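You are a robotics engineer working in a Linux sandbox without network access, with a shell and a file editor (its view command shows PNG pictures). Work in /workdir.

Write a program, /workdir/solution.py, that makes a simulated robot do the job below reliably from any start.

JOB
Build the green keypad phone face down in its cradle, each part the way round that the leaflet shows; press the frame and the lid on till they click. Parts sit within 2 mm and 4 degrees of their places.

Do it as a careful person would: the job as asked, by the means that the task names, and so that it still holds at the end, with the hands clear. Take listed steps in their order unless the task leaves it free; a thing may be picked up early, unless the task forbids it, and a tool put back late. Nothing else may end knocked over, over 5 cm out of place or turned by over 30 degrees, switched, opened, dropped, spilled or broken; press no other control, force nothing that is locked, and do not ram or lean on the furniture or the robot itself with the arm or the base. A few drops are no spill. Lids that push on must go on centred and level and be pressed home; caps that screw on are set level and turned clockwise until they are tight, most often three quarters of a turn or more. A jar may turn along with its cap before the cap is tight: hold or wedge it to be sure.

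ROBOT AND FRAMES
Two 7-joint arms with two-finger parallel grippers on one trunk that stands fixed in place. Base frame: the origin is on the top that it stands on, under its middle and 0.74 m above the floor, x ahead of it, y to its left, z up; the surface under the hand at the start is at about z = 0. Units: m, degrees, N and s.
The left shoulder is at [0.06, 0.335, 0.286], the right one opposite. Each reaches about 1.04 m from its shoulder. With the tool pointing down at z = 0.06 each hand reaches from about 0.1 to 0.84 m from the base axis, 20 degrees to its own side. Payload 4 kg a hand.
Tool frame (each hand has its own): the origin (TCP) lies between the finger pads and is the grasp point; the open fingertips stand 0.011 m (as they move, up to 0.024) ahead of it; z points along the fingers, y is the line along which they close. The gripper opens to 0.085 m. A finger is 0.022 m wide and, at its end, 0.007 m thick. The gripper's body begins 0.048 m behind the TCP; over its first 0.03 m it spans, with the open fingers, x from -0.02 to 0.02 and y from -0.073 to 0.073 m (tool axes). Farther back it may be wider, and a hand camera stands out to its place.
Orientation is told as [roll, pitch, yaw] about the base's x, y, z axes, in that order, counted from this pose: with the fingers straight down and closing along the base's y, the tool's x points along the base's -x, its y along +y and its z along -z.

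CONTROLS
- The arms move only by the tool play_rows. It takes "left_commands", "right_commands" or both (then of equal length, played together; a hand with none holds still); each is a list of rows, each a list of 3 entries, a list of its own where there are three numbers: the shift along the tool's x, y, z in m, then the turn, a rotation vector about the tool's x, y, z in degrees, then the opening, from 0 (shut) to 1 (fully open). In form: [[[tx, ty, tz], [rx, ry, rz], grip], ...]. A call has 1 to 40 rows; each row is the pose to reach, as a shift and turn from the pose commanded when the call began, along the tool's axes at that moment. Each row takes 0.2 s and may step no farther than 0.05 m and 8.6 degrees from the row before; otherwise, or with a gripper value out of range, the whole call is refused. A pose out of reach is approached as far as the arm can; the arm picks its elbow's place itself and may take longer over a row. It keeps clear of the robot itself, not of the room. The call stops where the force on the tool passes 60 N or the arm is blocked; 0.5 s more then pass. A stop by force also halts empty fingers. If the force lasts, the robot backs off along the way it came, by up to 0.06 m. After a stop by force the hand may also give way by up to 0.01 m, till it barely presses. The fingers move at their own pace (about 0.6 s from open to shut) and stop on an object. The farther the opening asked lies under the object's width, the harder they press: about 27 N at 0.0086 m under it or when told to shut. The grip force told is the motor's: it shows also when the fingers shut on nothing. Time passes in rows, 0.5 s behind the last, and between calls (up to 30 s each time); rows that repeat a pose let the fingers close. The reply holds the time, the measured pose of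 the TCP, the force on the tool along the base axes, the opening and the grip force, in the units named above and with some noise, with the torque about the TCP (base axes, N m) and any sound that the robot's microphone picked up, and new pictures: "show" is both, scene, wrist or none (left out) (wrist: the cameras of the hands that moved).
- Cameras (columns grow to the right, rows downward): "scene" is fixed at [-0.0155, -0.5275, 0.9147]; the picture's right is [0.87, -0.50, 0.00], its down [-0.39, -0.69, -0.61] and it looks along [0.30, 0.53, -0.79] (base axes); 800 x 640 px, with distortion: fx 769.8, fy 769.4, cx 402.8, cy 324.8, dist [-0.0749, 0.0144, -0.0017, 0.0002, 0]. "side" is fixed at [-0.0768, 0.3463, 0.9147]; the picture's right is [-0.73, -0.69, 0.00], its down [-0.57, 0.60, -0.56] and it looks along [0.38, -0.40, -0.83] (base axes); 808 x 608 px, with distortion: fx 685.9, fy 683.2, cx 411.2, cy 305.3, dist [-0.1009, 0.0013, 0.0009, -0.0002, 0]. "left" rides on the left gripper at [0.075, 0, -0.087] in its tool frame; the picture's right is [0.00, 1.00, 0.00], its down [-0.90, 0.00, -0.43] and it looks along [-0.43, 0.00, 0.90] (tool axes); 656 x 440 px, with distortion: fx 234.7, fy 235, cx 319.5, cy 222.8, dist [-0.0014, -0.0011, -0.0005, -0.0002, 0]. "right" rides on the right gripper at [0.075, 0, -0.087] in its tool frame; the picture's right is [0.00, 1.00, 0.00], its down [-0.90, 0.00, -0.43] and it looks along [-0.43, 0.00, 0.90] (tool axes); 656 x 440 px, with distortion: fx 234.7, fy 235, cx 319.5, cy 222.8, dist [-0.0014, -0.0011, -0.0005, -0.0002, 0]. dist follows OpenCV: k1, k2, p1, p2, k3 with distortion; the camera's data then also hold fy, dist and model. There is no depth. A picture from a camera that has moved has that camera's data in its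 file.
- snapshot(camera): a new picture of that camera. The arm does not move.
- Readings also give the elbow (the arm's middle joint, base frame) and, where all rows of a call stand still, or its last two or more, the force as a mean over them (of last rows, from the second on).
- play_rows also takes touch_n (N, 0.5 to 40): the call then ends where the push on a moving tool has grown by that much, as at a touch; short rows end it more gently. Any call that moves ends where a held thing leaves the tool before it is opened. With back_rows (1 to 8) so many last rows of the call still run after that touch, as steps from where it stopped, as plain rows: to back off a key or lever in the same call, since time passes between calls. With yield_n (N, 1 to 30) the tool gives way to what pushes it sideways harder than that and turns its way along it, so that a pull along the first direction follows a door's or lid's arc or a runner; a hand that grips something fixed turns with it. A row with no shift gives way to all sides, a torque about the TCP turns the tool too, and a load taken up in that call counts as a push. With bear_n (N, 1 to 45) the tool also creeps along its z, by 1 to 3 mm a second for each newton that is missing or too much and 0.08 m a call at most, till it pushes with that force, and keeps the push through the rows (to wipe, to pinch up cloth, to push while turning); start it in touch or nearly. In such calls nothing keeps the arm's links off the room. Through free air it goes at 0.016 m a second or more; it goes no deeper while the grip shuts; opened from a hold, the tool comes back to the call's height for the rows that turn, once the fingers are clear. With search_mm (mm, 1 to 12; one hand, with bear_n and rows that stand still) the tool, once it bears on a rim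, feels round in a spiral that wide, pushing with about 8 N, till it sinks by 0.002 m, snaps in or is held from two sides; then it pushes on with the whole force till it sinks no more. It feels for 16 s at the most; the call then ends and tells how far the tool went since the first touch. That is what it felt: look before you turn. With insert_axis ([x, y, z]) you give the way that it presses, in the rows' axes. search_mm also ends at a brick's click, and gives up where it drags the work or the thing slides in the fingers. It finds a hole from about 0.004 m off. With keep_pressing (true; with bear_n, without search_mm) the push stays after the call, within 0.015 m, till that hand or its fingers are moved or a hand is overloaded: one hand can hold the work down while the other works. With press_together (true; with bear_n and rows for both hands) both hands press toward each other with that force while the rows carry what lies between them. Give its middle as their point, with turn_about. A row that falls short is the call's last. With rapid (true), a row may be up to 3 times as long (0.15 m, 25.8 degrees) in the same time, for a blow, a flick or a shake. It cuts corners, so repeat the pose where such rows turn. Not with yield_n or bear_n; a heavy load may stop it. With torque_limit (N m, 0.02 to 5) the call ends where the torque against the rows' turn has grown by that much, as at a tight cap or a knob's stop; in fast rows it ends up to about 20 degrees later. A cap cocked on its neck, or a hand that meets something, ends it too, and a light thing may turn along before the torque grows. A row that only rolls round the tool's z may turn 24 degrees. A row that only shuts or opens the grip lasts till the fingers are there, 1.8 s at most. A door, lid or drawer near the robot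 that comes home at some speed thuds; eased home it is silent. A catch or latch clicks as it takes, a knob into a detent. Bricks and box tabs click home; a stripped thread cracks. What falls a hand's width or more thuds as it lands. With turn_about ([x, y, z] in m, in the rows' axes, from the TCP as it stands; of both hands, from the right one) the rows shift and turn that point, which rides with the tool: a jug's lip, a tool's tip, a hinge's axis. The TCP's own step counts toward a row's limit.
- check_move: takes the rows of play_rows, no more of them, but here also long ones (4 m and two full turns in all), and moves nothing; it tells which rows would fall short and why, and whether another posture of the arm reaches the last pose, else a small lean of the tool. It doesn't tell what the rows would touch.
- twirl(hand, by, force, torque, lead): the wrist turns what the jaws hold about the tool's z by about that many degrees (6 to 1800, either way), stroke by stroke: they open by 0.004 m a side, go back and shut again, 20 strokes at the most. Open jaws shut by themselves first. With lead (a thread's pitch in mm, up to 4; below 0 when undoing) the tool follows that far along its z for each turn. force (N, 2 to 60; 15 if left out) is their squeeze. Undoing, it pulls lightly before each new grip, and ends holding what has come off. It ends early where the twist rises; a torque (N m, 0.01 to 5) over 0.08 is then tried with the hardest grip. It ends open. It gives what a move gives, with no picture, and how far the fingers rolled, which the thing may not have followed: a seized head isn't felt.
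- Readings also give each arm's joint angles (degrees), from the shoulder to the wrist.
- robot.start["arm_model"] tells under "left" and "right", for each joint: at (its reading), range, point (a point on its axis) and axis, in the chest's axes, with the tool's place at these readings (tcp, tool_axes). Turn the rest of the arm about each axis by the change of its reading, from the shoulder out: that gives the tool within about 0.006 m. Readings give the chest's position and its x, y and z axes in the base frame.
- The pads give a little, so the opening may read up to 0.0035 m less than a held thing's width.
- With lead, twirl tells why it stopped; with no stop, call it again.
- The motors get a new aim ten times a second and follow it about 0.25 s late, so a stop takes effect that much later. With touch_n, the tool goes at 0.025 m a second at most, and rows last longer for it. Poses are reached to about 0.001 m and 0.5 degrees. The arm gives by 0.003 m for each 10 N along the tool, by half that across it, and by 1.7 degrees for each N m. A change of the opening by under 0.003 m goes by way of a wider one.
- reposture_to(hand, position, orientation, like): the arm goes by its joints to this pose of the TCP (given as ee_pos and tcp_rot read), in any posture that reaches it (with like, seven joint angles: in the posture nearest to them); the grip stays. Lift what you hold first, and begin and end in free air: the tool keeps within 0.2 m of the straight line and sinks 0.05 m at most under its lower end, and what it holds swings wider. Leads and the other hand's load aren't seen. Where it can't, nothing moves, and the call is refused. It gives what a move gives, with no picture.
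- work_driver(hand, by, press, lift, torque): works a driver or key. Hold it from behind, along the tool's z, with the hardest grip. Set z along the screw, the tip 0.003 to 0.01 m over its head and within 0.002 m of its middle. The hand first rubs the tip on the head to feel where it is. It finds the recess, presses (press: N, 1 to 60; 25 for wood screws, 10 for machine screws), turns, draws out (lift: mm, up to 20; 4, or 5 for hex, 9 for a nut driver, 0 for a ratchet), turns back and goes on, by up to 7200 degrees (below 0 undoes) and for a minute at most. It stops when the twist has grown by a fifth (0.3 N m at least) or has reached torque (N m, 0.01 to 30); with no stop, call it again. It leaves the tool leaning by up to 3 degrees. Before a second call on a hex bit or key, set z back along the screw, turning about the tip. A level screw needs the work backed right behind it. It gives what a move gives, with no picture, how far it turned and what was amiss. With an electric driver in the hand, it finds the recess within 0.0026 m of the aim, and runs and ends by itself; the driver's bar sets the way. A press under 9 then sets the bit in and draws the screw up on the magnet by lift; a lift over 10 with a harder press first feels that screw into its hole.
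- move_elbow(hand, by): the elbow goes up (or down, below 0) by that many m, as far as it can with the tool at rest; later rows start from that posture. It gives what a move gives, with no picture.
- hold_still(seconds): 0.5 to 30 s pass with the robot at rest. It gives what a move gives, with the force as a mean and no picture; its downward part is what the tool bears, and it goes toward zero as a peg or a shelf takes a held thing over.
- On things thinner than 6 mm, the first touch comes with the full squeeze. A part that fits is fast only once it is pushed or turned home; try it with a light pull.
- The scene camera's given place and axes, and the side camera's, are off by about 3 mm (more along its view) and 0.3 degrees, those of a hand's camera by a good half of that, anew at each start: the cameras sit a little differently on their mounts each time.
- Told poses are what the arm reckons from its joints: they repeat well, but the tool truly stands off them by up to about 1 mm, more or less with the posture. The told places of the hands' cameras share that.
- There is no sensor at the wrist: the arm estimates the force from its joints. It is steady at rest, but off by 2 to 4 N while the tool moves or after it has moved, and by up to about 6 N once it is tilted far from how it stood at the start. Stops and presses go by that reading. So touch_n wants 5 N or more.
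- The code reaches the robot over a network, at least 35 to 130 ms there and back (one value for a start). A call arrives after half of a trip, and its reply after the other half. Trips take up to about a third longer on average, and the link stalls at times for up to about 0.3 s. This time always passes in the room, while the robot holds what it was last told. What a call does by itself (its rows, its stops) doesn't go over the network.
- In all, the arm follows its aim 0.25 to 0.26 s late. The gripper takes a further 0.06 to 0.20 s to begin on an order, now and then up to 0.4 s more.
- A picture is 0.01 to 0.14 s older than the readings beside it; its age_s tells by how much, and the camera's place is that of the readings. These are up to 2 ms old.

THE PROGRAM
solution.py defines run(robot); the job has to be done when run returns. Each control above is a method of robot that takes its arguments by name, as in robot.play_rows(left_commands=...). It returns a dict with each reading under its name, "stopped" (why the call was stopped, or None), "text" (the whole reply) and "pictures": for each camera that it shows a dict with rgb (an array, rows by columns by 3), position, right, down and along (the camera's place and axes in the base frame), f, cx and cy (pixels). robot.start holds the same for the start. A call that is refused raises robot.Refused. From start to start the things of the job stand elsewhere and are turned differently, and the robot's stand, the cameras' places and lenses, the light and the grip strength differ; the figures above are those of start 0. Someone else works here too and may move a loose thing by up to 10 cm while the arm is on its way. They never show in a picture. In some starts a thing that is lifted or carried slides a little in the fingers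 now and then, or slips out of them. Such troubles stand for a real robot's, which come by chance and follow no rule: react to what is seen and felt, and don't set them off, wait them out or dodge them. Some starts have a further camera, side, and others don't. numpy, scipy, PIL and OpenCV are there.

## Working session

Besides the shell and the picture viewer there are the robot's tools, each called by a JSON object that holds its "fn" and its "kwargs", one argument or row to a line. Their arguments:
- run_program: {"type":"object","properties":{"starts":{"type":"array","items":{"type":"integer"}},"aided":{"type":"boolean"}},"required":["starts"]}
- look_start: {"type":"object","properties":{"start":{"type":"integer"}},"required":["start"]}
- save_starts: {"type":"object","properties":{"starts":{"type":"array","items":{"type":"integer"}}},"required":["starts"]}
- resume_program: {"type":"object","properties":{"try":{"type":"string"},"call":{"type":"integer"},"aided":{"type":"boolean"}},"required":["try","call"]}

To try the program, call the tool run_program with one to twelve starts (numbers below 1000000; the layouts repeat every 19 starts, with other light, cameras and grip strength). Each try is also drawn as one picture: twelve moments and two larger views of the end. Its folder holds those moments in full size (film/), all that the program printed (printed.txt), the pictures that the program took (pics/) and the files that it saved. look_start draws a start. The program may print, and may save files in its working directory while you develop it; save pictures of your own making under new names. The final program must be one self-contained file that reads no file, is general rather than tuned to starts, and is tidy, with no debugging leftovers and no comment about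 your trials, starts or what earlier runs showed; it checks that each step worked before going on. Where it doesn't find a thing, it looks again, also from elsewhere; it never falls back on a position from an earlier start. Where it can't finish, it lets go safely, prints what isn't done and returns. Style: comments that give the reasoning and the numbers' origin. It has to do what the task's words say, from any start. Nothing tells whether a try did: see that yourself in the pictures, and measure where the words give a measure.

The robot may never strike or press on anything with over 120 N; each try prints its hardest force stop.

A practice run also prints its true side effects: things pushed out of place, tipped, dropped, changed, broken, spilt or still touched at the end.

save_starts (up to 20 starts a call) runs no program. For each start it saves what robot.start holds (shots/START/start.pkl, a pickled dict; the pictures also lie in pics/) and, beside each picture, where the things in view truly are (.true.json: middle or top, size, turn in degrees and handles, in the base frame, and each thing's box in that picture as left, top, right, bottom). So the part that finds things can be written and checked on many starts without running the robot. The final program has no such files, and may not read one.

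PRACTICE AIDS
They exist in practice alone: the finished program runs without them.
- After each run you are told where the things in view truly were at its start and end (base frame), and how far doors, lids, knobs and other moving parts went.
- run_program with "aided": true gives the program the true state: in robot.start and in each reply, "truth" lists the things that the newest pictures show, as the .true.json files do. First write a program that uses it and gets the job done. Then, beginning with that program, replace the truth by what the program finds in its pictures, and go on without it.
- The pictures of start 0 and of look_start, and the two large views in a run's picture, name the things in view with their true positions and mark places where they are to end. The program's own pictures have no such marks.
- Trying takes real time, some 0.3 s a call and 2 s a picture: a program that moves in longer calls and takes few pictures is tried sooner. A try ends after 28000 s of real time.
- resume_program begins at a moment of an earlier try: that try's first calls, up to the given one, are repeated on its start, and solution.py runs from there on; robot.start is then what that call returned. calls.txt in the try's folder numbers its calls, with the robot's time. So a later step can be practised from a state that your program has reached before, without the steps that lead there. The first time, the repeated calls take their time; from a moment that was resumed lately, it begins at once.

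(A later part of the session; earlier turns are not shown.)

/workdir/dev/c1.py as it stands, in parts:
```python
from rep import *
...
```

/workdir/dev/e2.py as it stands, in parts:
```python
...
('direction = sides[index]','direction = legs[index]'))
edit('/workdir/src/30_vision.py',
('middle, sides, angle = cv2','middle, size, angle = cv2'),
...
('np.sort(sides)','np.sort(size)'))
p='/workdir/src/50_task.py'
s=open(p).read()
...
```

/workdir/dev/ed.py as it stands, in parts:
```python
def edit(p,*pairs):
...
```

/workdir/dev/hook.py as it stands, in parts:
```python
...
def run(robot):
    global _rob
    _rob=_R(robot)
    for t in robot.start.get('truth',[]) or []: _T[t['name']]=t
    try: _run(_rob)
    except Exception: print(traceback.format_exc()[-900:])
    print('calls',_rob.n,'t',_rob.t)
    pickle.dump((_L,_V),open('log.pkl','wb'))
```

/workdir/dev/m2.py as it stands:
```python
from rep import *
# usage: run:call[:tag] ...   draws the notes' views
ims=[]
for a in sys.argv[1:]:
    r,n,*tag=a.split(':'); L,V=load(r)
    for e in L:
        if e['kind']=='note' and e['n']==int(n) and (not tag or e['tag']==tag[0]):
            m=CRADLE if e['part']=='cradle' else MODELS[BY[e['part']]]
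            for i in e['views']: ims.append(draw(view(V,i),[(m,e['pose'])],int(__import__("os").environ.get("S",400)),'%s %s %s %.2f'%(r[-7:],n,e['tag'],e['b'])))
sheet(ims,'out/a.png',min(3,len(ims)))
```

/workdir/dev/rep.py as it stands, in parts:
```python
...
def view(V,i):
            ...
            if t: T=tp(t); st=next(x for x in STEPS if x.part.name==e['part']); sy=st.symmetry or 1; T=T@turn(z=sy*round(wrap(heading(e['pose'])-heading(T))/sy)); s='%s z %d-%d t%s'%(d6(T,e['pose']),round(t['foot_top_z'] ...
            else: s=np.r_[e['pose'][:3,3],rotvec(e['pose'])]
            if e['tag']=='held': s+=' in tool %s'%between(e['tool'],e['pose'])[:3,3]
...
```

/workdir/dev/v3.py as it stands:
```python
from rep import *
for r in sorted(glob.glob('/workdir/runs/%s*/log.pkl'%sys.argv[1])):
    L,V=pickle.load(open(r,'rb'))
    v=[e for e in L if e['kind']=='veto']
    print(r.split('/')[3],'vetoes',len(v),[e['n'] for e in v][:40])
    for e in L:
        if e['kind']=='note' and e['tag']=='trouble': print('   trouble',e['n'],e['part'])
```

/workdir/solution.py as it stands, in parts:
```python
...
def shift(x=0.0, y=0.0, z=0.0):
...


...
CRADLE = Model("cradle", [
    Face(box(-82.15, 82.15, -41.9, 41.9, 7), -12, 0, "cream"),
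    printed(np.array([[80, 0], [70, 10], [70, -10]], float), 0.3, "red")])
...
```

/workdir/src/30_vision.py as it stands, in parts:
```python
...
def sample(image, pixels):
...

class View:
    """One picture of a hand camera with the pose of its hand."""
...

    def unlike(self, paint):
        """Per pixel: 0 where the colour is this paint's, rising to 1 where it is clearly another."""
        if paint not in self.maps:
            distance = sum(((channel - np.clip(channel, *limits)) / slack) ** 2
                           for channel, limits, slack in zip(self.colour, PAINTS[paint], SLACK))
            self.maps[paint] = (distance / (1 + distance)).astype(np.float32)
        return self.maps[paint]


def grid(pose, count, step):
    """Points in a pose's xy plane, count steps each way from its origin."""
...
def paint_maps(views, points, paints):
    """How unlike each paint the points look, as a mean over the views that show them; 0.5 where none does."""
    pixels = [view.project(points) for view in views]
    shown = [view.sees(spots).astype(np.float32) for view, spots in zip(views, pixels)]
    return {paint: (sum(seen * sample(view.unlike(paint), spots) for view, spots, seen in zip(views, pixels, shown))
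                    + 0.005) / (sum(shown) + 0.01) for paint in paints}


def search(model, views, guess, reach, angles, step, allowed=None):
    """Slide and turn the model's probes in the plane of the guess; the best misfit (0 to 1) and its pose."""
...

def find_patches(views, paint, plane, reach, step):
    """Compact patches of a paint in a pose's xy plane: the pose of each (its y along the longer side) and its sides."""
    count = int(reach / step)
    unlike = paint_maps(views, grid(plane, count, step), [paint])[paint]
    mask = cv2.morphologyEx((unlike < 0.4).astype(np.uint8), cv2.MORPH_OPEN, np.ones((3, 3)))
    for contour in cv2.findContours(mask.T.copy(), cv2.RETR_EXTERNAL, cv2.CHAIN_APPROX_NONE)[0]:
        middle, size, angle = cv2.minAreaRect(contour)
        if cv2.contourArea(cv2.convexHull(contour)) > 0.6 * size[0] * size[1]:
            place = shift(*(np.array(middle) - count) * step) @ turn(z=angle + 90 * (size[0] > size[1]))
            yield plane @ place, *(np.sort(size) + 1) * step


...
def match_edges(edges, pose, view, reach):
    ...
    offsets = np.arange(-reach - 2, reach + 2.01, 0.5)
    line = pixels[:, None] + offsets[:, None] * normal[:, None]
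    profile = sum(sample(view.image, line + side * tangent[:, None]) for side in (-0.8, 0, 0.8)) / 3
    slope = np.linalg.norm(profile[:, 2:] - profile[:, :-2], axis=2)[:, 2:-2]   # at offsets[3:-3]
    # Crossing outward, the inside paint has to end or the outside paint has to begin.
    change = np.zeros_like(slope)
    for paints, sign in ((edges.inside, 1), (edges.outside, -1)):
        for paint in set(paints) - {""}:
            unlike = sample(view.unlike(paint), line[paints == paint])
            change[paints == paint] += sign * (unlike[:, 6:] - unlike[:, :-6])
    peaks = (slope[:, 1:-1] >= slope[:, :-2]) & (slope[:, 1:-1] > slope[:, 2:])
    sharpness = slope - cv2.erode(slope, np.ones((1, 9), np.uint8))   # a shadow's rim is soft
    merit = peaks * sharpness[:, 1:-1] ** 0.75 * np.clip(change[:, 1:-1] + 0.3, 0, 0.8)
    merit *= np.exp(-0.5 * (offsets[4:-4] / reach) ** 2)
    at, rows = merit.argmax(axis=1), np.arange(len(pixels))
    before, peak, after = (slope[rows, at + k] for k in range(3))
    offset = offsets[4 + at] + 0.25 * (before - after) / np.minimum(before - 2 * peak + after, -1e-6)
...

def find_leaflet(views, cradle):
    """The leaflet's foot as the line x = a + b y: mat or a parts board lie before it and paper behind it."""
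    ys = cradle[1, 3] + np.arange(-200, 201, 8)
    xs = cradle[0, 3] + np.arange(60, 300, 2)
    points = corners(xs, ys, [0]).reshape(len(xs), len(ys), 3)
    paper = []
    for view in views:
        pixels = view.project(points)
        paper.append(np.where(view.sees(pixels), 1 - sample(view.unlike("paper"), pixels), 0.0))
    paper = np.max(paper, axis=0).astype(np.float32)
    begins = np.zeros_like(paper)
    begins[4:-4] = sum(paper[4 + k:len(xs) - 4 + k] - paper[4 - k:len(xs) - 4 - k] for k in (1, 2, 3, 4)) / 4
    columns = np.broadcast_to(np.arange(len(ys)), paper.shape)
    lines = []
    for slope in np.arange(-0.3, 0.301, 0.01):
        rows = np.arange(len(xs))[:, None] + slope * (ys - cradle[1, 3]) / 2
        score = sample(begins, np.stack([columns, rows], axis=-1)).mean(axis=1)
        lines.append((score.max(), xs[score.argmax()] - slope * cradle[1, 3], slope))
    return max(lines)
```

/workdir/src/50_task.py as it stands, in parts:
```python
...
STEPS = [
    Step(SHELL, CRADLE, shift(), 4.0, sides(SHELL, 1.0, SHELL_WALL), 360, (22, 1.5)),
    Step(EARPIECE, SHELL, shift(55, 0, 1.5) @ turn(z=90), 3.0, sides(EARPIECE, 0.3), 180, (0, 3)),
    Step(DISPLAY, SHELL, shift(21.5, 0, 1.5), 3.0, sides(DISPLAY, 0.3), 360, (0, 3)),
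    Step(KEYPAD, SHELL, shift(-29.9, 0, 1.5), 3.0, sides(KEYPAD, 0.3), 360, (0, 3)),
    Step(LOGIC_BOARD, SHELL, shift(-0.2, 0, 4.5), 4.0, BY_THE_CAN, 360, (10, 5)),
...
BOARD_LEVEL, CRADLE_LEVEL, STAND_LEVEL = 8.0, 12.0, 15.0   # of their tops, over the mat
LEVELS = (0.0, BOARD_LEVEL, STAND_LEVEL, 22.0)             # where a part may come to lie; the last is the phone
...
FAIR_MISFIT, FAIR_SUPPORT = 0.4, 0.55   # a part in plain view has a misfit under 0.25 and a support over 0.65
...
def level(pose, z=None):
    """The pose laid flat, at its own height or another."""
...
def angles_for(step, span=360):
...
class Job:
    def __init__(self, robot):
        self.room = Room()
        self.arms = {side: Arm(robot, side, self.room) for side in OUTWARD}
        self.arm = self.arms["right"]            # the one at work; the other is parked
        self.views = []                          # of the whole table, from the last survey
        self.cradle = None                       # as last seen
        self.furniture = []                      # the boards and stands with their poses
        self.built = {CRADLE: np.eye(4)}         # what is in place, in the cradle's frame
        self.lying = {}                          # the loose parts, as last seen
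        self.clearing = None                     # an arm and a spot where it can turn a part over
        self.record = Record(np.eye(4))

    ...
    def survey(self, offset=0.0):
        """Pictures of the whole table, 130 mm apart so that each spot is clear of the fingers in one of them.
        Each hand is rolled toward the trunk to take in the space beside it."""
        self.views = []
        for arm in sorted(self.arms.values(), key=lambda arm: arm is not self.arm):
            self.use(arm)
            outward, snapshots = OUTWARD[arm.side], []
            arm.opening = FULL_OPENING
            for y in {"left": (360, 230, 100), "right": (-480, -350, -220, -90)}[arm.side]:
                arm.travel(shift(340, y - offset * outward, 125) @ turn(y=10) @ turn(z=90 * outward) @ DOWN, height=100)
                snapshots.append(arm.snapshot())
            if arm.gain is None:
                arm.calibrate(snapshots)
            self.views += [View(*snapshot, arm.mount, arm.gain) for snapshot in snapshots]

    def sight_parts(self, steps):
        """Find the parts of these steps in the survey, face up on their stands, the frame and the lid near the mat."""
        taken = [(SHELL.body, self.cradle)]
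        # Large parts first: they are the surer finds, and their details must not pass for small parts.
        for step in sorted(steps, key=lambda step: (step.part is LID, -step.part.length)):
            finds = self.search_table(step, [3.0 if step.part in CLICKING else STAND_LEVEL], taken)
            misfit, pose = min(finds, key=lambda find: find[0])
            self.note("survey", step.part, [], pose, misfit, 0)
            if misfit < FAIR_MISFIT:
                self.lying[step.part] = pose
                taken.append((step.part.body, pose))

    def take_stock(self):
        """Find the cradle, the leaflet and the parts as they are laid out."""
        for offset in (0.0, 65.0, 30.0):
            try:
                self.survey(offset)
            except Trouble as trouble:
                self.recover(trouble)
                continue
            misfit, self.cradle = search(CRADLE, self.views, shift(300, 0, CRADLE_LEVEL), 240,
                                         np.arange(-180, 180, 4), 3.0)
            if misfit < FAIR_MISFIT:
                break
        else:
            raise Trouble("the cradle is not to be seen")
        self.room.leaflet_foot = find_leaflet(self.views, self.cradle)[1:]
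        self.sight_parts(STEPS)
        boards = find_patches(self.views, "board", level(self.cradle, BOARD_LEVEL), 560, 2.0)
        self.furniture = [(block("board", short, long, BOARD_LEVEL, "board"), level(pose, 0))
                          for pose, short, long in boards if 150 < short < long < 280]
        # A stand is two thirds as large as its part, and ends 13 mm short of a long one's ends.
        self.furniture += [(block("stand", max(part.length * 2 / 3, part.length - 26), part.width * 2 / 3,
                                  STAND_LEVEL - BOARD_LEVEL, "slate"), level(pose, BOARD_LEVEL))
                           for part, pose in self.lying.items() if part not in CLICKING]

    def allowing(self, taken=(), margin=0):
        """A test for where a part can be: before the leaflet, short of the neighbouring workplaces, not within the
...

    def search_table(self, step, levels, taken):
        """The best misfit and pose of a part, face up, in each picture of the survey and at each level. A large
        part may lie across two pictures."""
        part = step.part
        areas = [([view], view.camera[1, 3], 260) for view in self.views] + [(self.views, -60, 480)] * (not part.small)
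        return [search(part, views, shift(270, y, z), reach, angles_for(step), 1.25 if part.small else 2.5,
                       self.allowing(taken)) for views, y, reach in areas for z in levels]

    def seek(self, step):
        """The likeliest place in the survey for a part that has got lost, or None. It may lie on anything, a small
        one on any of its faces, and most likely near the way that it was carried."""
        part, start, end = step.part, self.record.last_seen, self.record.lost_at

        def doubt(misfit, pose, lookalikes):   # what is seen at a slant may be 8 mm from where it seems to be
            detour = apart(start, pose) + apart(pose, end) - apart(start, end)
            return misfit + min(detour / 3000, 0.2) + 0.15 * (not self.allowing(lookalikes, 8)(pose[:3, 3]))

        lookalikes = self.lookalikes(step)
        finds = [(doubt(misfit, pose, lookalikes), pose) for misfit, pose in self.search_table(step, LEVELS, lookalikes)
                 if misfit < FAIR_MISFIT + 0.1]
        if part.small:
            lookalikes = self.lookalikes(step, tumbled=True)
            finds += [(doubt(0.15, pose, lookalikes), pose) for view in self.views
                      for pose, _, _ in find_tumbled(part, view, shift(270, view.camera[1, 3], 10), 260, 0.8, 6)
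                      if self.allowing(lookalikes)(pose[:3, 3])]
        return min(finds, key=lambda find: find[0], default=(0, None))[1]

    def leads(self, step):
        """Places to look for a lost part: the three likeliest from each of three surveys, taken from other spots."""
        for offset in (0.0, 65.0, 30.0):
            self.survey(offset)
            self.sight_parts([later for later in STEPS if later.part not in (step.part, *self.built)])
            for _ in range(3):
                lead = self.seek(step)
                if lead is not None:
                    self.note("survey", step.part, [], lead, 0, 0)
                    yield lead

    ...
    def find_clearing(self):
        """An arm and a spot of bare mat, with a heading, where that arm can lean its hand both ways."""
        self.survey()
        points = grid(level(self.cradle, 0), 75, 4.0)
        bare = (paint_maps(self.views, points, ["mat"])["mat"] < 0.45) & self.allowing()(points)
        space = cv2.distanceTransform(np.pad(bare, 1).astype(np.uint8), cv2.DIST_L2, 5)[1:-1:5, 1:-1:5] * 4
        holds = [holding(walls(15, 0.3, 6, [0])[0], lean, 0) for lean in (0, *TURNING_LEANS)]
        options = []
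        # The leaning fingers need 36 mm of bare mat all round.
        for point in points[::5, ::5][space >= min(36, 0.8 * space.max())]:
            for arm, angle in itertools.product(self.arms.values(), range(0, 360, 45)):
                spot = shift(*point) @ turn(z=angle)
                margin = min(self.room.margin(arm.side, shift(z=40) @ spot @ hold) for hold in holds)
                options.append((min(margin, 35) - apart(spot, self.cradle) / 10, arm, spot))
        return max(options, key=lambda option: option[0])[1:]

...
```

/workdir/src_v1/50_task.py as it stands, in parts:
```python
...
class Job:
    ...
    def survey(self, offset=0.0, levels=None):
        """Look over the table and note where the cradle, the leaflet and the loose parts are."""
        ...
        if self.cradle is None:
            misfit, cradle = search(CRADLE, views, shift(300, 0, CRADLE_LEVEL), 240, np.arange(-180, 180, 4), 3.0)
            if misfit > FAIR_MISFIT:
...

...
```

```bash
cd /workdir; ls -la --time-style=full-iso runs/036_start1000 runs/036_start1011 runs/037_start400 | head -50; ls -d --time-style=full-iso -l runs/036* runs/035*; for d in runs/036*; do ls $d/pics 2>/dev/null | wc -l; done | xargs
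```

```text
runs/036_start1000:
total 144
drwxr-xr-x   4 agent agent  4096 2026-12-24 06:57:23.488873737 +0000 .
drwxr-xr-x 121 agent agent  4096 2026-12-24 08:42:15.901139140 +0000 ..
drwxr-xr-x   2 agent agent 28672 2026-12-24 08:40:48.312638480 +0000 .link
drwxr-xr-x   2 agent agent 12288 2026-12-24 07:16:18.880921626 +0000 pics
-rw-r--r--   1 agent agent     0 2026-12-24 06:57:23.450517520 +0000 printed.txt
-rw-r--r--   1 agent agent 94199 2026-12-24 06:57:22.895613893 +0000 solution.py

runs/036_start1011:
total 148
drwxr-xr-x   4 agent agent  4096 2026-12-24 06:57:49.008874813 +0000 .
drwxr-xr-x 121 agent agent  4096 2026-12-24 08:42:15.901139140 +0000 ..
drwxr-xr-x   2 agent agent 28672 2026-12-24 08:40:37.705134999 +0000 .link
drwxr-xr-x   2 agent agent 12288 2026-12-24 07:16:21.424403411 +0000 pics
-rw-r--r--   1 agent agent    55 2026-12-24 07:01:58.432885334 +0000 printed.txt
-rw-r--r--   1 agent agent 94199 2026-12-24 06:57:48.301585534 +0000 solution.py

runs/037_start400:
total 46796
drwxr-xr-x   4 agent agent     4096 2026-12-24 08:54:39.357170498 +0000 .
drwxr-xr-x 121 agent agent     4096 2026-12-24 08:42:15.901139140 +0000 ..
-rw-r--r--   1 agent agent    12183 1970-01-01 00:00:00.000000000 +0000 calls.txt
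drwxr-xr-x   2 agent agent     4096 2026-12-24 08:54:39.305170496 +0000 film
-rw-r--r--   1 agent agent  1072776 1970-01-01 00:00:00.000000000 +0000 film.png
-rw-r--r--   1 agent agent 46708609 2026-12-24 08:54:18.801169631 +0000 log.pkl
drwxr-xr-x   2 agent agent    12288 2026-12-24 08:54:17.458433215 +0000 pics
-rw-r--r--   1 agent agent       74 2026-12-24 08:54:18.761169629 +0000 printed.txt
-rw-r--r--   1 agent agent    94199 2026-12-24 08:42:14.868664519 +0000 solution.py
drwxr-xr-x 4 agent agent 4096 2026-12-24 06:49:44.856854393 +0000 runs/035_start221
drwxr-xr-x 4 agent agent 4096 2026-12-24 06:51:01.084857608 +0000 runs/035_start300
drwxr-xr-x 4 agent agent 4096 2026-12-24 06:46:08.776845279 +0000 runs/035_start310
drwxr-xr-x 4 agent agent 4096 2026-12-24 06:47:56.988849843 +0000 runs/035_start316
drwxr-xr-x 4 agent agent 4096 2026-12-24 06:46:45.744846838 +0000 runs/035_start319
drwxr-xr-x 4 agent agent 4096 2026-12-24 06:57:23.488873737 +0000 runs/036_start1000
drwxr-xr-x 4 agent agent 4096 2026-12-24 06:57:50.208874864 +0000 runs/036_start1001
drwxr-xr-x 4 agent agent 4096 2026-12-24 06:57:46.820874721 +0000 runs/036_start1002
drwxr-xr-x 4 agent agent 4096 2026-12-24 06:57:23.680873745 +0000 runs/036_start1003
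drwxr-xr-x 4 agent agent 4096 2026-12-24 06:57:00.816872781 +0000 runs/036_start1004
drwxr-xr-x 4 agent agent 4096 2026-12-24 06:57:00.684872775 +0000 runs/036_start1005
drwxr-xr-x 4 agent agent 4096 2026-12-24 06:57:00.328872760 +0000 runs/036_start1006
drwxr-xr-x 4 agent agent 4096 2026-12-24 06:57:00.048872748 +0000 runs/036_start1007
drwxr-xr-x 4 agent agent 4096 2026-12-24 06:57:48.736874802 +0000 runs/036_start1008
drwxr-xr-x 4 agent agent 4096 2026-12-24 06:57:24.868873795 +0000 runs/036_start1009
drwxr-xr-x 4 agent agent 4096 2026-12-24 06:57:24.736873790 +0000 runs/036_start1010
drwxr-xr-x 4 agent agent 4096 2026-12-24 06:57:49.008874813 +0000 runs/036_start1011
202 216 222 168 222 226 216 230 214 230 226 200
```

```bash
cd /workdir; dmesg 2>&1 | tail -5; for d in runs/036*; do echo $d $(stat -c %y $d/pics | cut -c12-19) $(cat $d/printed.txt | tr '\n' '|'); done; ps aux --sort=-rss | head -5; rm -rf runs/036*; cat dev/slim.py; du -sh runs/037_start400/* runs/037_start400/.link
```

```text
bash: line 242: dmesg: command not found
runs/036_start1000 07:16:18
runs/036_start1001 07:11:44 Trying again: the part has slipped out of the fingers.|
runs/036_start1002 07:22:33
runs/036_start1003 07:08:05 Trying again: the right hand did not get to its pose (the arm fell short).|Trying again: the right hand did not get to its pose (the arm fell short).|Trying again: the right hand did not get to its pose (the arm fell short).|While letting go, the right hand did not get to its pose (the arm fell short).|
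runs/036_start1004 07:09:55
runs/036_start1005 07:33:30
runs/036_start1006 07:24:46 Trying again: the part has slipped out of the fingers.|
runs/036_start1007 07:20:28
runs/036_start1008 07:16:18 Trying again: the part has slipped out of the fingers.|Trying again: the part has slipped out of the fingers.|
runs/036_start1009 07:49:34
runs/036_start1010 07:33:42
runs/036_start1011 07:16:21 Trying again: the part has slipped out of the fingers.|
USER       PID %CPU %MEM    VSZ   RSS TTY      STAT START   TIME COMMAND
root         1  0.5  0.3  66452 14392 ?        S<Ll Dec23   4:19 /process_api --firecracker-init --addr 0.0.0.0:2024 --max-ws-buffer-size 32768 --block-local-connections --log-vsock-port 5002 --control-vsock-port 5001 --listen-vsock-port 2024 --tcp-readiness-only --auth-required
agent     9908  0.0  0.1   7112  4244 ?        R    08:55   0:00 ps aux --sort=-rss
agent      444  0.0  0.0   6220  3696 ?        Ss   Dec23   0:00 bash /dev/fd/3
# split a big log: pictures become PNG bytes
import sys,pickle,cv2,glob
for r in sys.argv[1:]:
    f=glob.glob('/workdir/runs/%s*/log.pkl'%r)[0]
    try: L,V=pickle.load(open(f,'rb'))
    except Exception as e: print(r,e); continue
    for v in V:
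        p=v[0]
        if 'rgb' in p: p['png']=cv2.imencode('.png',p.pop('rgb'))[1].tobytes()
    pickle.dump((L,V),open(f,'wb')); del L,V
12K	runs/037_start400/calls.txt
2.2M	runs/037_start400/film
1.1M	runs/037_start400/film.png
45M	runs/037_start400/log.pkl
43M	runs/037_start400/pics
4.0K	runs/037_start400/printed.txt
92K	runs/037_start400/solution.pydu: cannot access 'runs/037_start400/.link': No such file or directory
```

```bash
cd /workdir/dev; grep -n "unlike(\|self.views" ../src/*.py | cut -c1-170; cat > e3.py <<'E'
from ed import *
edit('/workdir/src/30_vision.py',
('''    def unlike(self, paint):
        """Per pixel: 0 where the colour is this paint's, rising to 1 where it is clearly another."""''',
'''    def unlike(self, paint, pixels):
        """For each pixel: 0 where the colour is this paint's, rising to 1 where it is clearly another."""'''),
('''            self.maps[paint] = (distance / (1 + distance)).astype(np.float32)
        return self.maps[paint]''','''            self.maps[paint] = np.round(255 * distance / (1 + distance)).astype(np.uint8)   # bytes save memory
        return sample(self.maps[paint], pixels) / np.float32(255)'''),
('sample(view.unlike(paint), spots)','view.unlike(paint, spots)'),
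('sample(view.unlike(paint), line[paints == paint])','view.unlike(paint, line[paints == paint])'),
('sample(view.unlike("paper"), pixels)','view.unlike("paper", pixels)'))
edit('/workdir/src/50_task.py',
('''        self.views = []                          # of the whole table, from the last survey\n''',''),
('''        self.views = []
        for arm in sorted''','''        views = []
        for arm in sorted'''),
('''            self.views += [View(*snapshot, arm.mount, arm.gain) for snapshot in snapshots]
''','''            views += [View(*snapshot, arm.mount, arm.gain) for snapshot in snapshots]
        return views
'''),
('''    def sight_parts(self, steps):
        """Find the parts of these steps in the survey,''','''    def sight_parts(self, views, steps):
        """Find the parts of these steps in a survey,'''),
('self.search_table(step, [3.0','self.search_table(views, step, [3.0'),
('''                self.survey(offset)
            except''','''                views = self.survey(offset)
            except'''),
('''search(CRADLE, self.views, shift(300, 0, CRADLE_LEVEL), 240,
                                         np.arange(-180, 180, 4), 3.0)''','''search(CRADLE, views, shift(300, 0, CRADLE_LEVEL), 240, np.arange(-180, 180, 4), 3.0)'''),
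('find_leaflet(self.views,','find_leaflet(views,'),
('self.sight_parts(STEPS)','self.sight_parts(views, STEPS)'),
('find_patches(self.views,','find_patches(views,'),
('def search_table(self, step,','def search_table(self, views, step,'),
('in each picture of the survey','in each picture of a survey'),
('''for view in self.views] + [(self.views, -60, 480)] * (not part.small)
        return [search(part, views, shift(270, y, z), reach, angles_for(step), 1.25 if part.small else 2.5,
                       self.allowing(taken)) for views, y, reach in areas for z in levels]''',
'''for view in views] + [(views, -60, 480)] * (not part.small)
        return [search(part, some, shift(270, y, z), reach, angles_for(step), 1.25 if part.small else 2.5,
                       self.allowing(taken)) for some, y, reach in areas for z in levels]'''),
('''    def seek(self, step):
        """The likeliest place in the survey''','''    def seek(self, views, step):
        """The likeliest place in a survey'''),
('''        finds = [(doubt(misfit, pose, lookalikes), pose) for misfit, pose in self.search_table(step, LEVELS, lookalikes)
                 if misfit < FAIR_MISFIT + 0.1]''','''        finds = [(doubt(misfit, pose, lookalikes), pose)
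                 for misfit, pose in self.search_table(views, step, LEVELS, lookalikes) if misfit < FAIR_MISFIT + 0.1]'''),
('pose) for view in self.views\n','pose) for view in views\n'),
('''            self.survey(offset)
            self.sight_parts([later''','''            views = self.survey(offset)
            self.sight_parts(views, [later'''),
('lead = self.seek(step)','lead = self.seek(views, step)'),
('''        self.survey()
        points = grid(level(self.cradle, 0), 75, 4.0)
        bare = (paint_maps(self.views, points''','''        points = grid(level(self.cradle, 0), 75, 4.0)
        bare = (paint_maps(self.survey(), points'''))
edit('/workdir/dev/hook.py',("print('calls',_rob.n,'t',_rob.t)","import resource; print('calls',_rob.n,'t',_rob.t,'MB',resource.getrusage(0).ru_maxrss>>10)"))
E
python e3.py; cd ..; grep -n "self.views" src/*.py; ./mk.sh final; python dev/lint.py solution.py | grep -v "^unused\|^shadows"; ./mk.sh; rm -rf runs/01* runs/00*/pics
```

```text
../src/30_vision.py:95:    def unlike(self, paint):
../src/30_vision.py:115:    return {paint: (sum(seen * sample(view.unlike(paint), spots) for view, spots, seen in zip(views, pixels, shown))
../src/30_vision.py:188:            unlike = sample(view.unlike(paint), line[paints == paint])
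../src/30_vision.py:283:        paper.append(np.where(view.sees(pixels), 1 - sample(view.unlike("paper"), pixels), 0.0))
../src/50_task.py:152:        self.views = []                          # of the whole table, from the last survey
../src/50_task.py:185:        self.views = []
../src/50_task.py:195:            self.views += [View(*snapshot, arm.mount, arm.gain) for snapshot in snapshots]
../src/50_task.py:217:            misfit, self.cradle = search(CRADLE, self.views, shift(300, 0, CRADLE_LEVEL), 240,
../src/50_task.py:223:        self.room.leaflet_foot = find_leaflet(self.views, self.cradle)[1:]
../src/50_task.py:225:        boards = find_patches(self.views, "board", level(self.cradle, BOARD_LEVEL), 560, 2.0)
../src/50_task.py:259:        areas = [([view], view.camera[1, 3], 260) for view in self.views] + [(self.views, -60, 480)] * (not part.small)
../src/50_task.py:277:            finds += [(doubt(0.15, pose, lookalikes), pose) for view in self.views
../src/50_task.py:575:        bare = (paint_maps(self.views, points, ["mat"])["mat"] < 0.45) & self.allowing()(points)
1651 solution.py
attrs not defined set()
1710 solution.py
```

{"fn": "run_program", "kwargs": {
  "starts": [1003,402,403,404,405,406]
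}}

```text
start 1003: the program ran to its end; ended at 771 s after 661 calls; force stops 0; side effects: none; picture: runs/038_start1003/film.png
truly, at the start (base frame, m): front shell middle [0.353, 0.148, 0.019], turned -86.0 degrees; rubber keypad middle [0.228, 0.14, 0.017], turned -86.0 degrees; small display middle [0.234, 0.046, 0.017], turned -86.0 degrees; earpiece middle [0.246, -0.319, 0.017], turned -105.0 degrees; logic board middle [0.359, 0.054, 0.017], turned -86.0 degrees; round loudspeaker middle [0.29, -0.331, 0.018], turned -105.0 degrees; square camera middle [0.275, -0.385, 0.018], turned -105.0 degrees; vibration motor middle [0.232, -0.373, 0.018], turned -105.0 degrees; slim battery middle [0.281, -0.264, 0.018], turned -105.0 degrees; middle frame middle [0.168, -0.447, 0.006], turned 58.0 degrees; battery lid middle [0.219, -0.137, 0.004], turned -1.0 degrees; keypad phone leaflet middle [0.598, -0.125, 0.133], turned -90.0 degrees; rear parts board middle [0.344, -0.341, 0.008], turned -105.0 degrees; front parts board middle [0.311, 0.098, 0.008], turned -86.0 degrees
truly, at the end (base frame, m): front shell middle [0.35, -0.12, 0.016], turned -90.0 degrees; rubber keypad middle [0.32, -0.12, 0.015], turned -90.0 degrees; small display middle [0.372, -0.12, 0.015], turned -90.0 degrees; earpiece middle [0.405, -0.121, 0.015], turned -90.0 degrees; logic board middle [0.35, -0.12, 0.019], turned -90.0 degrees; round loudspeaker middle [0.376, -0.113, 0.026], turned -105.0 degrees; square camera middle [0.4, -0.121, 0.027], turned -90.0 degrees; vibration motor middle [0.377, -0.135, 0.026], turned -90.0 degrees; slim battery middle [0.328, -0.121, 0.027], turned -90.0 degrees; middle frame middle [0.35, -0.12, 0.022],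 turned -90.0 degrees; battery lid middle [0.35, -0.12, 0.028], turned -90.0 degrees; keypad phone leaflet middle [0.598, -0.125, 0.133], turned -90.0 degrees; black rubber pad middle [0.14, -0.815, 0.018], turned -90.0 degrees; pink phone body middle [0.24, -0.815, 0.019], turned -90.0 degrees; phone parts board middle [0.24, -0.815, 0.008], turned -90.0 degrees; rear parts board middle [0.344, -0.341, 0.008], turned -105.0 degrees
Trying again: the fingers closed to 45.6 mm on the front shell.
Trying again: the front shell is no longer under the hand.
The front shell leaves no room for the fingers.
Trying again: the cradle does not show clearly.
The phone is built; the frame and the lid have clicked.
calls 661 t 770.5 MB 309

start 402: the program ran to its end; ended at 847 s after 762 calls; force stops 0; side effects: none; picture: runs/038_start402/film.png
truly, at the start (base frame, m): front shell middle [0.331, 0.298, 0.019], turned -80.0 degrees; rubber keypad middle [0.208, 0.276, 0.017], turned -80.0 degrees; small display middle [0.224, 0.184, 0.017], turned -80.0 degrees; earpiece middle [0.225, -0.113, 0.017], turned -94.0 degrees; logic board middle [0.347, 0.205, 0.017], turned -80.0 degrees; round loudspeaker middle [0.27, -0.116, 0.018], turned -94.0 degrees; square camera middle [0.266, -0.172, 0.018], turned -94.0 degrees; vibration motor middle [0.222, -0.169, 0.018], turned -94.0 degrees; slim battery middle [0.249, -0.053, 0.018], turned -94.0 degrees; middle frame middle [0.407, -0.06, 0.014], turned -64.0 degrees; battery lid middle [0.355, -0.217, 0.012], turned 56.0 degrees; camera leaflet middle [0.609, 0.7, 0.133], turned -90.0 degrees; rear parts board middle [0.325, -0.116, 0.008], turned -94.0 degrees; red scrap tray middle [0.31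, 0.545, 0.011], turned -90.0 degrees; keypad phone leaflet middle [0.617, 0.096, 0.133], turned -87.0 degrees; camera bracket middle [0.397, 0.7, 0.024], turned -90.0 degrees
truly, at the end (base frame, m): front shell middle [0.35, 0.08, 0.016], turned -90.0 degrees; rubber keypad middle [0.321, 0.08, 0.015], turned -90.0 degrees; small display middle [0.372, 0.079, 0.015], turned -90.0 degrees; earpiece middle [0.405, 0.079, 0.015], turned -89.0 degrees; logic board middle [0.351, 0.08, 0.019], turned -90.0 degrees; round loudspeaker middle [0.376, 0.088, 0.026], turned -94.0 degrees; square camera middle [0.4, 0.08, 0.027], turned -90.0 degrees; vibration motor middle [0.376, 0.065, 0.026], turned -90.0 degrees; slim battery middle [0.328, 0.079, 0.027], turned -90.0 degrees; middle frame middle [0.35, 0.08, 0.022], turned -90.0 degrees; battery lid middle [0.35, 0.08, 0.028], turned -90.0 degrees; black rubber pad middle [0.14, -0.615, 0.018], turned -90.0 degrees; front parts board middle [0.295, 0.244, 0.008], turned -80.0 degrees; pink phone body middle [0.24, -0.615, 0.019], turned -90.0 degrees; phone parts board middle [0.24, -0.615, 0.008], turned -90.0 degrees; rear parts board middle [0.325, -0.116, 0.008], turned -94.0 degrees
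Trying again: the part has slipped out of the fingers.
Trying again: the fingers closed to 48.0 mm on the front shell.
Trying again: the fingers closed to 51.5 mm on the front shell.
The front shell leaves no room for the fingers.
Trying again: the part has slipped out of the fingers.
Trying again: the fingers met something on the way down to the display.
The phone is built; the frame and the lid have clicked.
calls 762 t 847.3 MB 309

start 403: the program ran to its end; ended at 668 s after 608 calls; force stops 0; side effects: none; picture: runs/038_start403/film.png
truly, at the start (base frame, m): front shell middle [0.253, 0.177, 0.019], turned -66.0 degrees; rubber keypad middle [0.139, 0.125, 0.017], turned -66.0 degrees; small display middle [0.178, 0.04, 0.017], turned -66.0 degrees; earpiece middle [0.2, -0.259, 0.017], turned -90.0 degrees; logic board middle [0.292, 0.091, 0.017], turned -66.0 degrees; round loudspeaker middle [0.245, -0.259, 0.018], turned -90.0 degrees; square camera middle [0.245, -0.315, 0.018], turned -90.0 degrees; vibration motor middle [0.2, -0.315, 0.018], turned -90.0 degrees; slim battery middle [0.22, -0.197, 0.018], turned -90.0 degrees; middle frame middle [0.378, -0.213, 0.014], turned -81.0 degrees; battery lid middle [0.054, -0.152, 0.004], turned 167.0 degrees; keypad phone leaflet middle [0.572, -0.108, 0.133], turned -90.0 degrees; front parts board middle [0.232, 0.115, 0.008], turned -66.0 degrees; rear parts board middle [0.3, -0.255, 0.008], turned -90.0 degrees
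truly, at the end (base frame, m): front shell middle [0.3, -0.07, 0.016], turned -90.0 degrees; rubber keypad middle [0.27, -0.07, 0.015], turned -90.0 degrees; small display middle [0.322, -0.07, 0.015], turned -90.0 degrees; earpiece middle [0.355, -0.07, 0.015], turned -88.0 degrees; logic board middle [0.3, -0.07, 0.019], turned -90.0 degrees; round loudspeaker middle [0.326, -0.062, 0.026], turned -90.0 degrees; square camera middle [0.35, -0.07, 0.027], turned -90.0 degrees; vibration motor middle [0.326, -0.085, 0.026], turned -90.0 degrees; slim battery middle [0.278, -0.07, 0.027], turned -90.0 degrees; middle frame middle [0.3, -0.07, 0.022], turned -90.0 degrees; battery lid middle [0.3, -0.07, 0.028], turned -90.0 degrees; pink phone body middle [0.19, -0.765, 0.019], turned -90.0 degrees; black rubber pad middle [0.09, -0.765, 0.018], turned -90.0 degrees; phone parts board middle [0.19, -0.765, 0.008], turned -90.0 degrees; front parts board middle [0.232, 0.115, 0.008], turned -66.0 degrees; white phone screen middle [0.29, -0.765, 0.016], turned -90.0 degrees
The phone is built; the frame and the lid have clicked.
calls 608 t 668.2 MB 309

start 404: the program ran to its end; ended at 782 s after 688 calls; force stops 0; side effects: none; picture: runs/038_start404/film.png
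truly, at the start (base frame, m): front shell middle [0.302, 0.251, 0.019], turned -75.0 degrees; rubber keypad middle [0.182, 0.218, 0.017], turned -75.0 degrees; small display middle [0.206, 0.128, 0.017], turned -75.0 degrees; earpiece middle [0.223, -0.184, 0.017], turned -93.0 degrees; logic board middle [0.327, 0.16, 0.017], turned -75.0 degrees; round loudspeaker middle [0.268, -0.186, 0.018], turned -93.0 degrees; square camera middle [0.265, -0.242, 0.018], turned -93.0 degrees; vibration motor middle [0.22, -0.24, 0.018], turned -93.0 degrees; slim battery middle [0.247, -0.123, 0.018], turned -93.0 degrees; middle frame middle [0.339, -0.149, 0.014], turned -175.0 degrees; battery lid middle [0.192, -0.332, 0.004], turned -91.0 degrees; keypad phone leaflet middle [0.613, -0.115, 0.133], turned -88.0 degrees; rear parts board middle [0.323, -0.186, 0.008], turned -93.0 degrees; front parts board middle [0.271, 0.194, 0.008], turned -75.0 degrees
truly, at the end (base frame, m): front shell middle [0.35, -0.02, 0.016], turned -90.0 degrees; small display middle [0.372, -0.021, 0.015], turned -90.0 degrees; earpiece middle [0.405, -0.021, 0.015], turned -90.0 degrees; logic board middle [0.35, -0.02, 0.019], turned -90.0 degrees; round loudspeaker middle [0.376, -0.012, 0.026], turned -94.0 degrees; square camera middle [0.4, -0.02, 0.027], turned -90.0 degrees; vibration motor middle [0.376, -0.035, 0.026], turned -90.0 degrees; slim battery middle [0.328, -0.021, 0.027], turned -90.0 degrees; middle frame middle [0.35, -0.02, 0.022], turned -90.0 degrees; battery lid middle [0.35, -0.02, 0.028], turned -89.0 degrees; black rubber pad middle [0.14, -0.715, 0.018], turned -90.0 degrees; pink phone body middle [0.24, -0.715, 0.019], turned -90.0 degrees; phone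 parts board middle [0.24, -0.715, 0.008], turned -90.0 degrees; rear parts board middle [0.323, -0.186, 0.008], turned -93.0 degrees; front parts board middle [0.271, 0.194, 0.008], turned -75.0 degrees; white phone screen middle [0.34, -0.715, 0.016], turned -90.0 degrees
Trying again: the part has slipped out of the fingers.
Trying again: the part has slipped out of the fingers.
Trying again: the part has slipped out of the fingers.
The phone is built; the frame and the lid have clicked.
calls 688 t 782.1 MB 308

start 405: the program ran to its end; ended at 647 s after 602 calls; force stops 0; side effects: none; picture: runs/038_start405/film.png
truly, at the start (base frame, m): front shell middle [0.319, 0.282, 0.019], turned -103.0 degrees; rubber keypad middle [0.197, 0.309, 0.017], turned -103.0 degrees; small display middle [0.176, 0.217, 0.017], turned -103.0 degrees; earpiece middle [0.225, -0.059, 0.017], turned -97.0 degrees; logic board middle [0.298, 0.19, 0.017], turned -103.0 degrees; round loudspeaker middle [0.269, -0.064, 0.018], turned -97.0 degrees; square camera middle [0.263, -0.12, 0.018], turned -97.0 degrees; vibration motor middle [0.218, -0.114, 0.018], turned -97.0 degrees; slim battery middle [0.252, 0.0, 0.018], turned -97.0 degrees; middle frame middle [0.207, -0.293, 0.006], turned -83.0 degrees; battery lid middle [0.387, -0.177, 0.012], turned 17.0 degrees; keypad phone leaflet middle [0.597, 0.148, 0.133], turned -82.0 degrees; front parts board middle [0.264, 0.246, 0.008], turned -103.0 degrees; rear parts board middle [0.325, -0.067, 0.008], turned -97.0 degrees; red scrap tray middle [0.31, 0.545, 0.011], turned -90.0 degrees
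truly, at the end (base frame, m): front shell middle [0.35, 0.08, 0.016], turned -90.0 degrees; rubber keypad middle [0.32, 0.08, 0.015], turned -90.0 degrees; small display middle [0.372, 0.08, 0.015], turned -90.0 degrees; earpiece middle [0.405, 0.08, 0.015], turned -90.0 degrees; logic board middle [0.351, 0.08, 0.019], turned -90.0 degrees; round loudspeaker middle [0.376, 0.088, 0.026], turned -97.0 degrees; square camera middle [0.4, 0.079, 0.027], turned -90.0 degrees; vibration motor middle [0.377, 0.065, 0.026], turned -90.0 degrees; slim battery middle [0.328, 0.08, 0.027], turned -90.0 degrees; middle frame middle [0.35, 0.08, 0.022], turned -90.0 degrees; battery lid middle [0.35, 0.08, 0.028], turned -90.0 degrees; keypad phone leaflet middle [0.597, 0.148, 0.133], turned -82.0 degrees; black rubber pad middle [0.14, -0.615, 0.018], turned -90.0 degrees; rear parts board middle [0.325, -0.067, 0.008], turned -97.0 degrees; pink phone body middle [0.24, -0.615, 0.019], turned -90.0 degrees; phone parts board middle [0.24, -0.615, 0.008], turned -90.0 degrees
Trying again: the part has slipped out of the fingers.
The phone is built; the frame and the lid have clicked.
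calls 602 t 647.4 MB 309

start 406: the program ran to its end; ended at 608 s after 562 calls; force stops 0; side effects: none; picture: runs/038_start406/film.png
truly, at the start (base frame, m): front shell middle [0.39, 0.248, 0.019], turned -114.0 degrees; rubber keypad middle [0.276, 0.298, 0.017], turned -114.0 degrees; small display middle [0.238, 0.212, 0.017], turned -114.0 degrees; earpiece middle [0.192, -0.23, 0.017], turned -76.0 degrees; logic board middle [0.353, 0.162, 0.017], turned -114.0 degrees; round loudspeaker middle [0.235, -0.219, 0.018], turned -76.0 degrees; square camera middle [0.249, -0.274, 0.018], turned -76.0 degrees; vibration motor middle [0.206, -0.285, 0.018], turned -76.0 degrees; slim battery middle [0.196, -0.165, 0.018], turned -76.0 degrees; middle frame middle [0.168, 0.01, 0.006], turned -68.0 degrees; battery lid middle [0.328, -0.343, 0.009], turned 49.0 degrees; keypad phone leaflet middle [0.596, -0.039, 0.133], turned -88.0 degrees; front parts board middle [0.33, 0.223, 0.008], turned -114.0 degrees; rear parts board middle [0.288, -0.202, 0.008], turned -76.0 degrees
truly, at the end (base frame, m): front shell middle [0.35, 0.03, 0.016], turned -90.0 degrees; rubber keypad middle [0.321, 0.03, 0.015], turned -90.0 degrees; small display middle [0.372, 0.03, 0.015], turned -90.0 degrees; earpiece middle [0.405, 0.03, 0.015], turned -90.0 degrees; logic board middle [0.351, 0.03, 0.019], turned -90.0 degrees; round loudspeaker middle [0.376, 0.038, 0.026], turned -77.0 degrees; square camera middle [0.401, 0.029, 0.027], turned -90.0 degrees; vibration motor middle [0.376, 0.014, 0.026], turned -90.0 degrees; slim battery middle [0.329, 0.03, 0.027], turned -90.0 degrees; middle frame middle [0.35, 0.03, 0.022],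 turned -90.0 degrees; battery lid middle [0.35, 0.03, 0.028], turned -90.0 degrees; front parts board middle [0.33, 0.223, 0.008], turned -114.0 degrees; camera rest middle [0.3, 0.79, 0.008], turned -90.0 degrees; rear parts board middle [0.288, -0.202, 0.008], turned -76.0 degrees; orange phone cover middle [0.35, 0.65, 0.031], turned -90.0 degrees; keypad phone leaflet middle [0.596, -0.039, 0.133], turned -88.0 degrees
The phone is built; the frame and the lid have clicked.
calls 562 t 608.2 MB 308
```

```bash
cd /workdir; python dev/rep.py 038_start1003 shell cradle | head -50; python dev/v3.py 038
```

```text
== 038_start1003
33 l survey   shell 0.02 0.00 [352.5 147.2 15.0 0.0 0.0 4.0]
39 l measure  shell 0.03 0.79 [353.5 147.6 15.6 -1.3 -0.8 3.7]
43 l last     shell 0.00 0.76 [353.9 147.6 15.6 -1.3 -0.8 3.7]
45 l ground   shell -6.94 0.00 [353.9 147.6 15.6 -1.3 -0.8 3.7]
50 l closed   shell 45.60 0.00 [354.0 147.6 15.7 -1.2 -0.9 3.7]
50 l trouble  shell 0.00 0.00 [354.0 149.0 39.8 178.3 5.9 1.3]
58 l measure  shell 0.02 0.77 [353.1 144.3 13.6 -1.0 0.0 4.3]
62 l last     shell 0.00 0.51 [353.2 144.2 14.0 -0.9 0.1 3.7]
62 l trouble  shell 0.00 0.00 [368.6 146.2 45.3 178.9 6.9 -0.1]
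70 l measure  shell 0.02 0.81 [353.9 144.2 15.2 0.4 -0.9 3.7]
74 l dragged  shell 95.00 0.00 [353.9 239.2 15.2 0.4 -0.9 3.7]
83 l measure  shell 0.48 0.10 [352.3 217.8 20.8 14.0 -0.9 -13.5]
83 l measure  shell 0.08 0.76 [353.1 166.0 15.9 0.9 -1.2 -0.7]
89 l measure  shell 0.03 0.76 [352.5 165.0 15.3 -0.8 -0.0 -0.6]
93 l last     shell 0.00 0.78 [352.6 165.0 15.4 -0.7 -0.4 -0.4]
95 l ground   shell -1.10 0.00 [352.6 165.0 15.4 -0.7 -0.4 -0.4]
100 l closed   shell 54.00 20.50 [352.0 164.8 14.3 -0.8 -0.2 -0.1]
038_start1003 vetoes 1 [381]
   trouble 50 front shell
   trouble 62 front shell
   trouble 130 front shell
038_start402 vetoes 0 []
   trouble 51 front shell
   trouble 115 front shell
   trouble 136 front shell
   trouble 282 display
   trouble 330 display
038_start403 vetoes 0 []
038_start404 vetoes 0 []
   trouble 279 middle frame
   trouble 418 square camera
   trouble 634 lid
038_start405 vetoes 0 []
   trouble 338 vibration motor
038_start406 vetoes 0 []Traceback (most recent call last):
  File "/workdir/dev/rep.py", line 19, in <module>
    if e['tag']=='held': s+=' in tool %s'%between(e['tool'],e['pose'])[:3,3]
                         ^^^^^^^^^^^^^^^^^^^^^^^^^^^^^^^^^^^^^^^^^^^^^^^^^^^
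numpy._core._exceptions._UFuncNoLoopError: ufunc 'add' did not contain a loop with signature matching types (dtype('float64'), dtype('<U24')) -> None
```

```bash
cd /workdir; sed -i "s/else: s=np.r_\[e\['pose'\]\[:3,3\],rotvec(e\['pose'\])\]/else: s=str(np.r_[e['pose'][:3,3],rotvec(e['pose'])])/" dev/rep.py; python dev/rep.py 038_start1003 shell cradle | sed -n 18,40p; python dev/c1.py 038_start1003 40 56; rm -f out/a.png; python dev/m2.py 038_start1003:39 038_start1003:43 038_start1003:58 038_start1003:62:last
```

```text
100 l closed   shell 54.00 20.50 [352.0 164.8 14.3 -0.8 -0.2 -0.1]
102 l held     shell 0.00 0.85 [353.0 165.2 39.2 0.1 -0.6 0.0] in tool [0.7 -0.1 19.9]
107 l held     shell 0.00 0.83 [352.1 -119.6 25.8 -0.0 -0.1 0.2] in tool [0.8 -0.1 19.7]
107 l cradle  cradle 0.00 0.96 [350.5 -120.1 12.5 0.0 -0.1 0.1]
109 l held     shell 0.00 0.80 [350.7 -119.7 19.0 -0.3 0.2 0.3] in tool [0.9 -0.1 19.6]
109 l cradle  cradle 0.00 0.94 [350.4 -120.1 12.3 -0.0 -0.1 0.0]
114 l over     shell 0.00 0.00 [350.5 -120.2 16.7 0.0 -0.2 0.3] seat [0.1 -0.1 4.4 0.0 -0.2 0.3]
115 l down     shell 0.51 0.00 [350.8 -120.2 12.8 0.0 -0.2 0.3] seat [0.4 -0.1 0.5 0.0 -0.2 0.3]
121 l cradle  cradle 0.00 0.96 [350.4 -120.0 12.3 -0.0 -0.2 -0.0]
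121 l seated   shell 0.00 0.89 [350.7 -120.1 12.3 0.3 -0.7 0.2] seat [0.3 -0.1 0.0 0.4 -0.5 0.2]
125 l touch    shell -0.43 0.01 [372.8 -120.3 37.6 179.9 -0.5 -0.0]
130 l cradle  cradle 0.00 0.56 [350.7 -119.9 11.9 0.1 -0.0 -0.0]
130 l trouble  shell 0.00 0.00 [317.2 -119.9 48.5 -180.0 0.3 0.0]
138 l measure  shell 0.03 0.90 [350.7 -120.1 12.1 0.0 -0.8 0.2]
142 l last     shell 0.00 0.89 [350.9 -120.2 12.3 0.1 -0.8 0.2]
144 l ground   shell 0.01 0.00 [350.9 -120.2 12.3 0.1 -0.8 0.2]
150 l closed   shell 54.00 20.60 [350.9 -120.2 12.3 0.1 -0.8 0.2]
152 l held     shell 0.00 0.93 [350.9 -120.3 39.5 0.2 -0.6 0.1] in tool [0.1 -0.1 20.3]
155 l held     shell 0.00 0.89 [350.6 -120.0 26.1 -0.2 -0.3 0.2] in tool [0.1 -0.1 20.2]
155 l cradle  cradle 0.00 0.97 [350.5 -120.1 12.6 0.0 -0.1 0.1]
157 l held     shell 0.00 0.76 [350.2 -119.9 19.1 -0.1 0.2 0.2] in tool [0.0 -0.0 20.3]
157 l cradle  cradle 0.00 0.96 [350.3 -119.9 12.3 0.0 -0.1 -0.0]
160 l over     shell 0.00 0.00 [350.5 -119.7 17.1 0.2 -0.2 -0.3] seat [0.2 0.2 4.7 0.1 -0.1 -0.3]
41 play l 1 t68.9 [353.9 148.6 72.3] [1.2 0.7 -176.5] F [1.2 -1.6 0.4] w85.3/85.0 0.0  
42 play l 2 t69.9 [353.4 148.6 48.4] [1.2 0.7 -176.4] F [1.4 -1.7 1.5] w62.4/62.0 0.1  
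     last [353.9 147.6 15.6] 3.7 None
44 play l 1 t71.0 [353.2 148.6 48.7] [1.2 0.7 -176.5] F [1.3 -1.9 1.4] w62.4/62.0 0.0  
45 play l 18 t75.2 [354.3 147.8 27.1] [1.1 0.6 -176.5] F [0.6 -2.2 3.1] w62.4/62.0 1.2 stopped in row 18 (left hand): the force on the tool changed 
     ground [353.9 147.6 15.6] 3.7 None
46 play l 5 t76.9 [353.2 148.4 36.3] [1.5 0.9 -176.1] F [0.4 -1.8 0.8] w62.4/62.0 0.1  
47 play l 4 t78.3 [353.4 148.3 36.6] [1.5 0.9 -176.1] F [-0.2 -1.8 -0.1] w62.4/62.0 0.1  
48 play l 2 t79.6 [353.4 148.3 36.6] [1.5 0.9 -176.1] F [-0.3 -1.7 -0.3] w55.2/55.2 0.0  
49 play l 2 t80.8 [353.4 148.3 36.7] [1.5 0.8 -176.1] F [-0.1 -1.4 -0.1] w54.0/51.0 9.8  
50 play l 2 t82.1 [354.0 149.0 39.8] [1.6 0.8 -176.2] F [-0.7 -1.2 2.3] w45.6/47.5 0.0 stopped in row 2 (left hand): the held thing left the tool;  
     closed [354.0 147.6 15.7] 3.7 None
     trouble [354.0 149.0 39.8] -176.2 None
51 play l 2 t83.6 [353.8 149.0 39.5] [1.6 0.8 -176.1] F [-0.3 -1.6 -0.2] w51.6/51.6 0.1  
52 play l 3 t84.9 [354.1 149.0 59.4] [1.6 0.9 -176.2] F [0.3 -0.8 0.1] w51.6/51.6 0.2  
54 play l 2 t86.2 [372.2 99.4 71.2] [1.5 0.8 -176.1] F [0.5 -0.8 0.8] w85.3/85.0 0.1  
```

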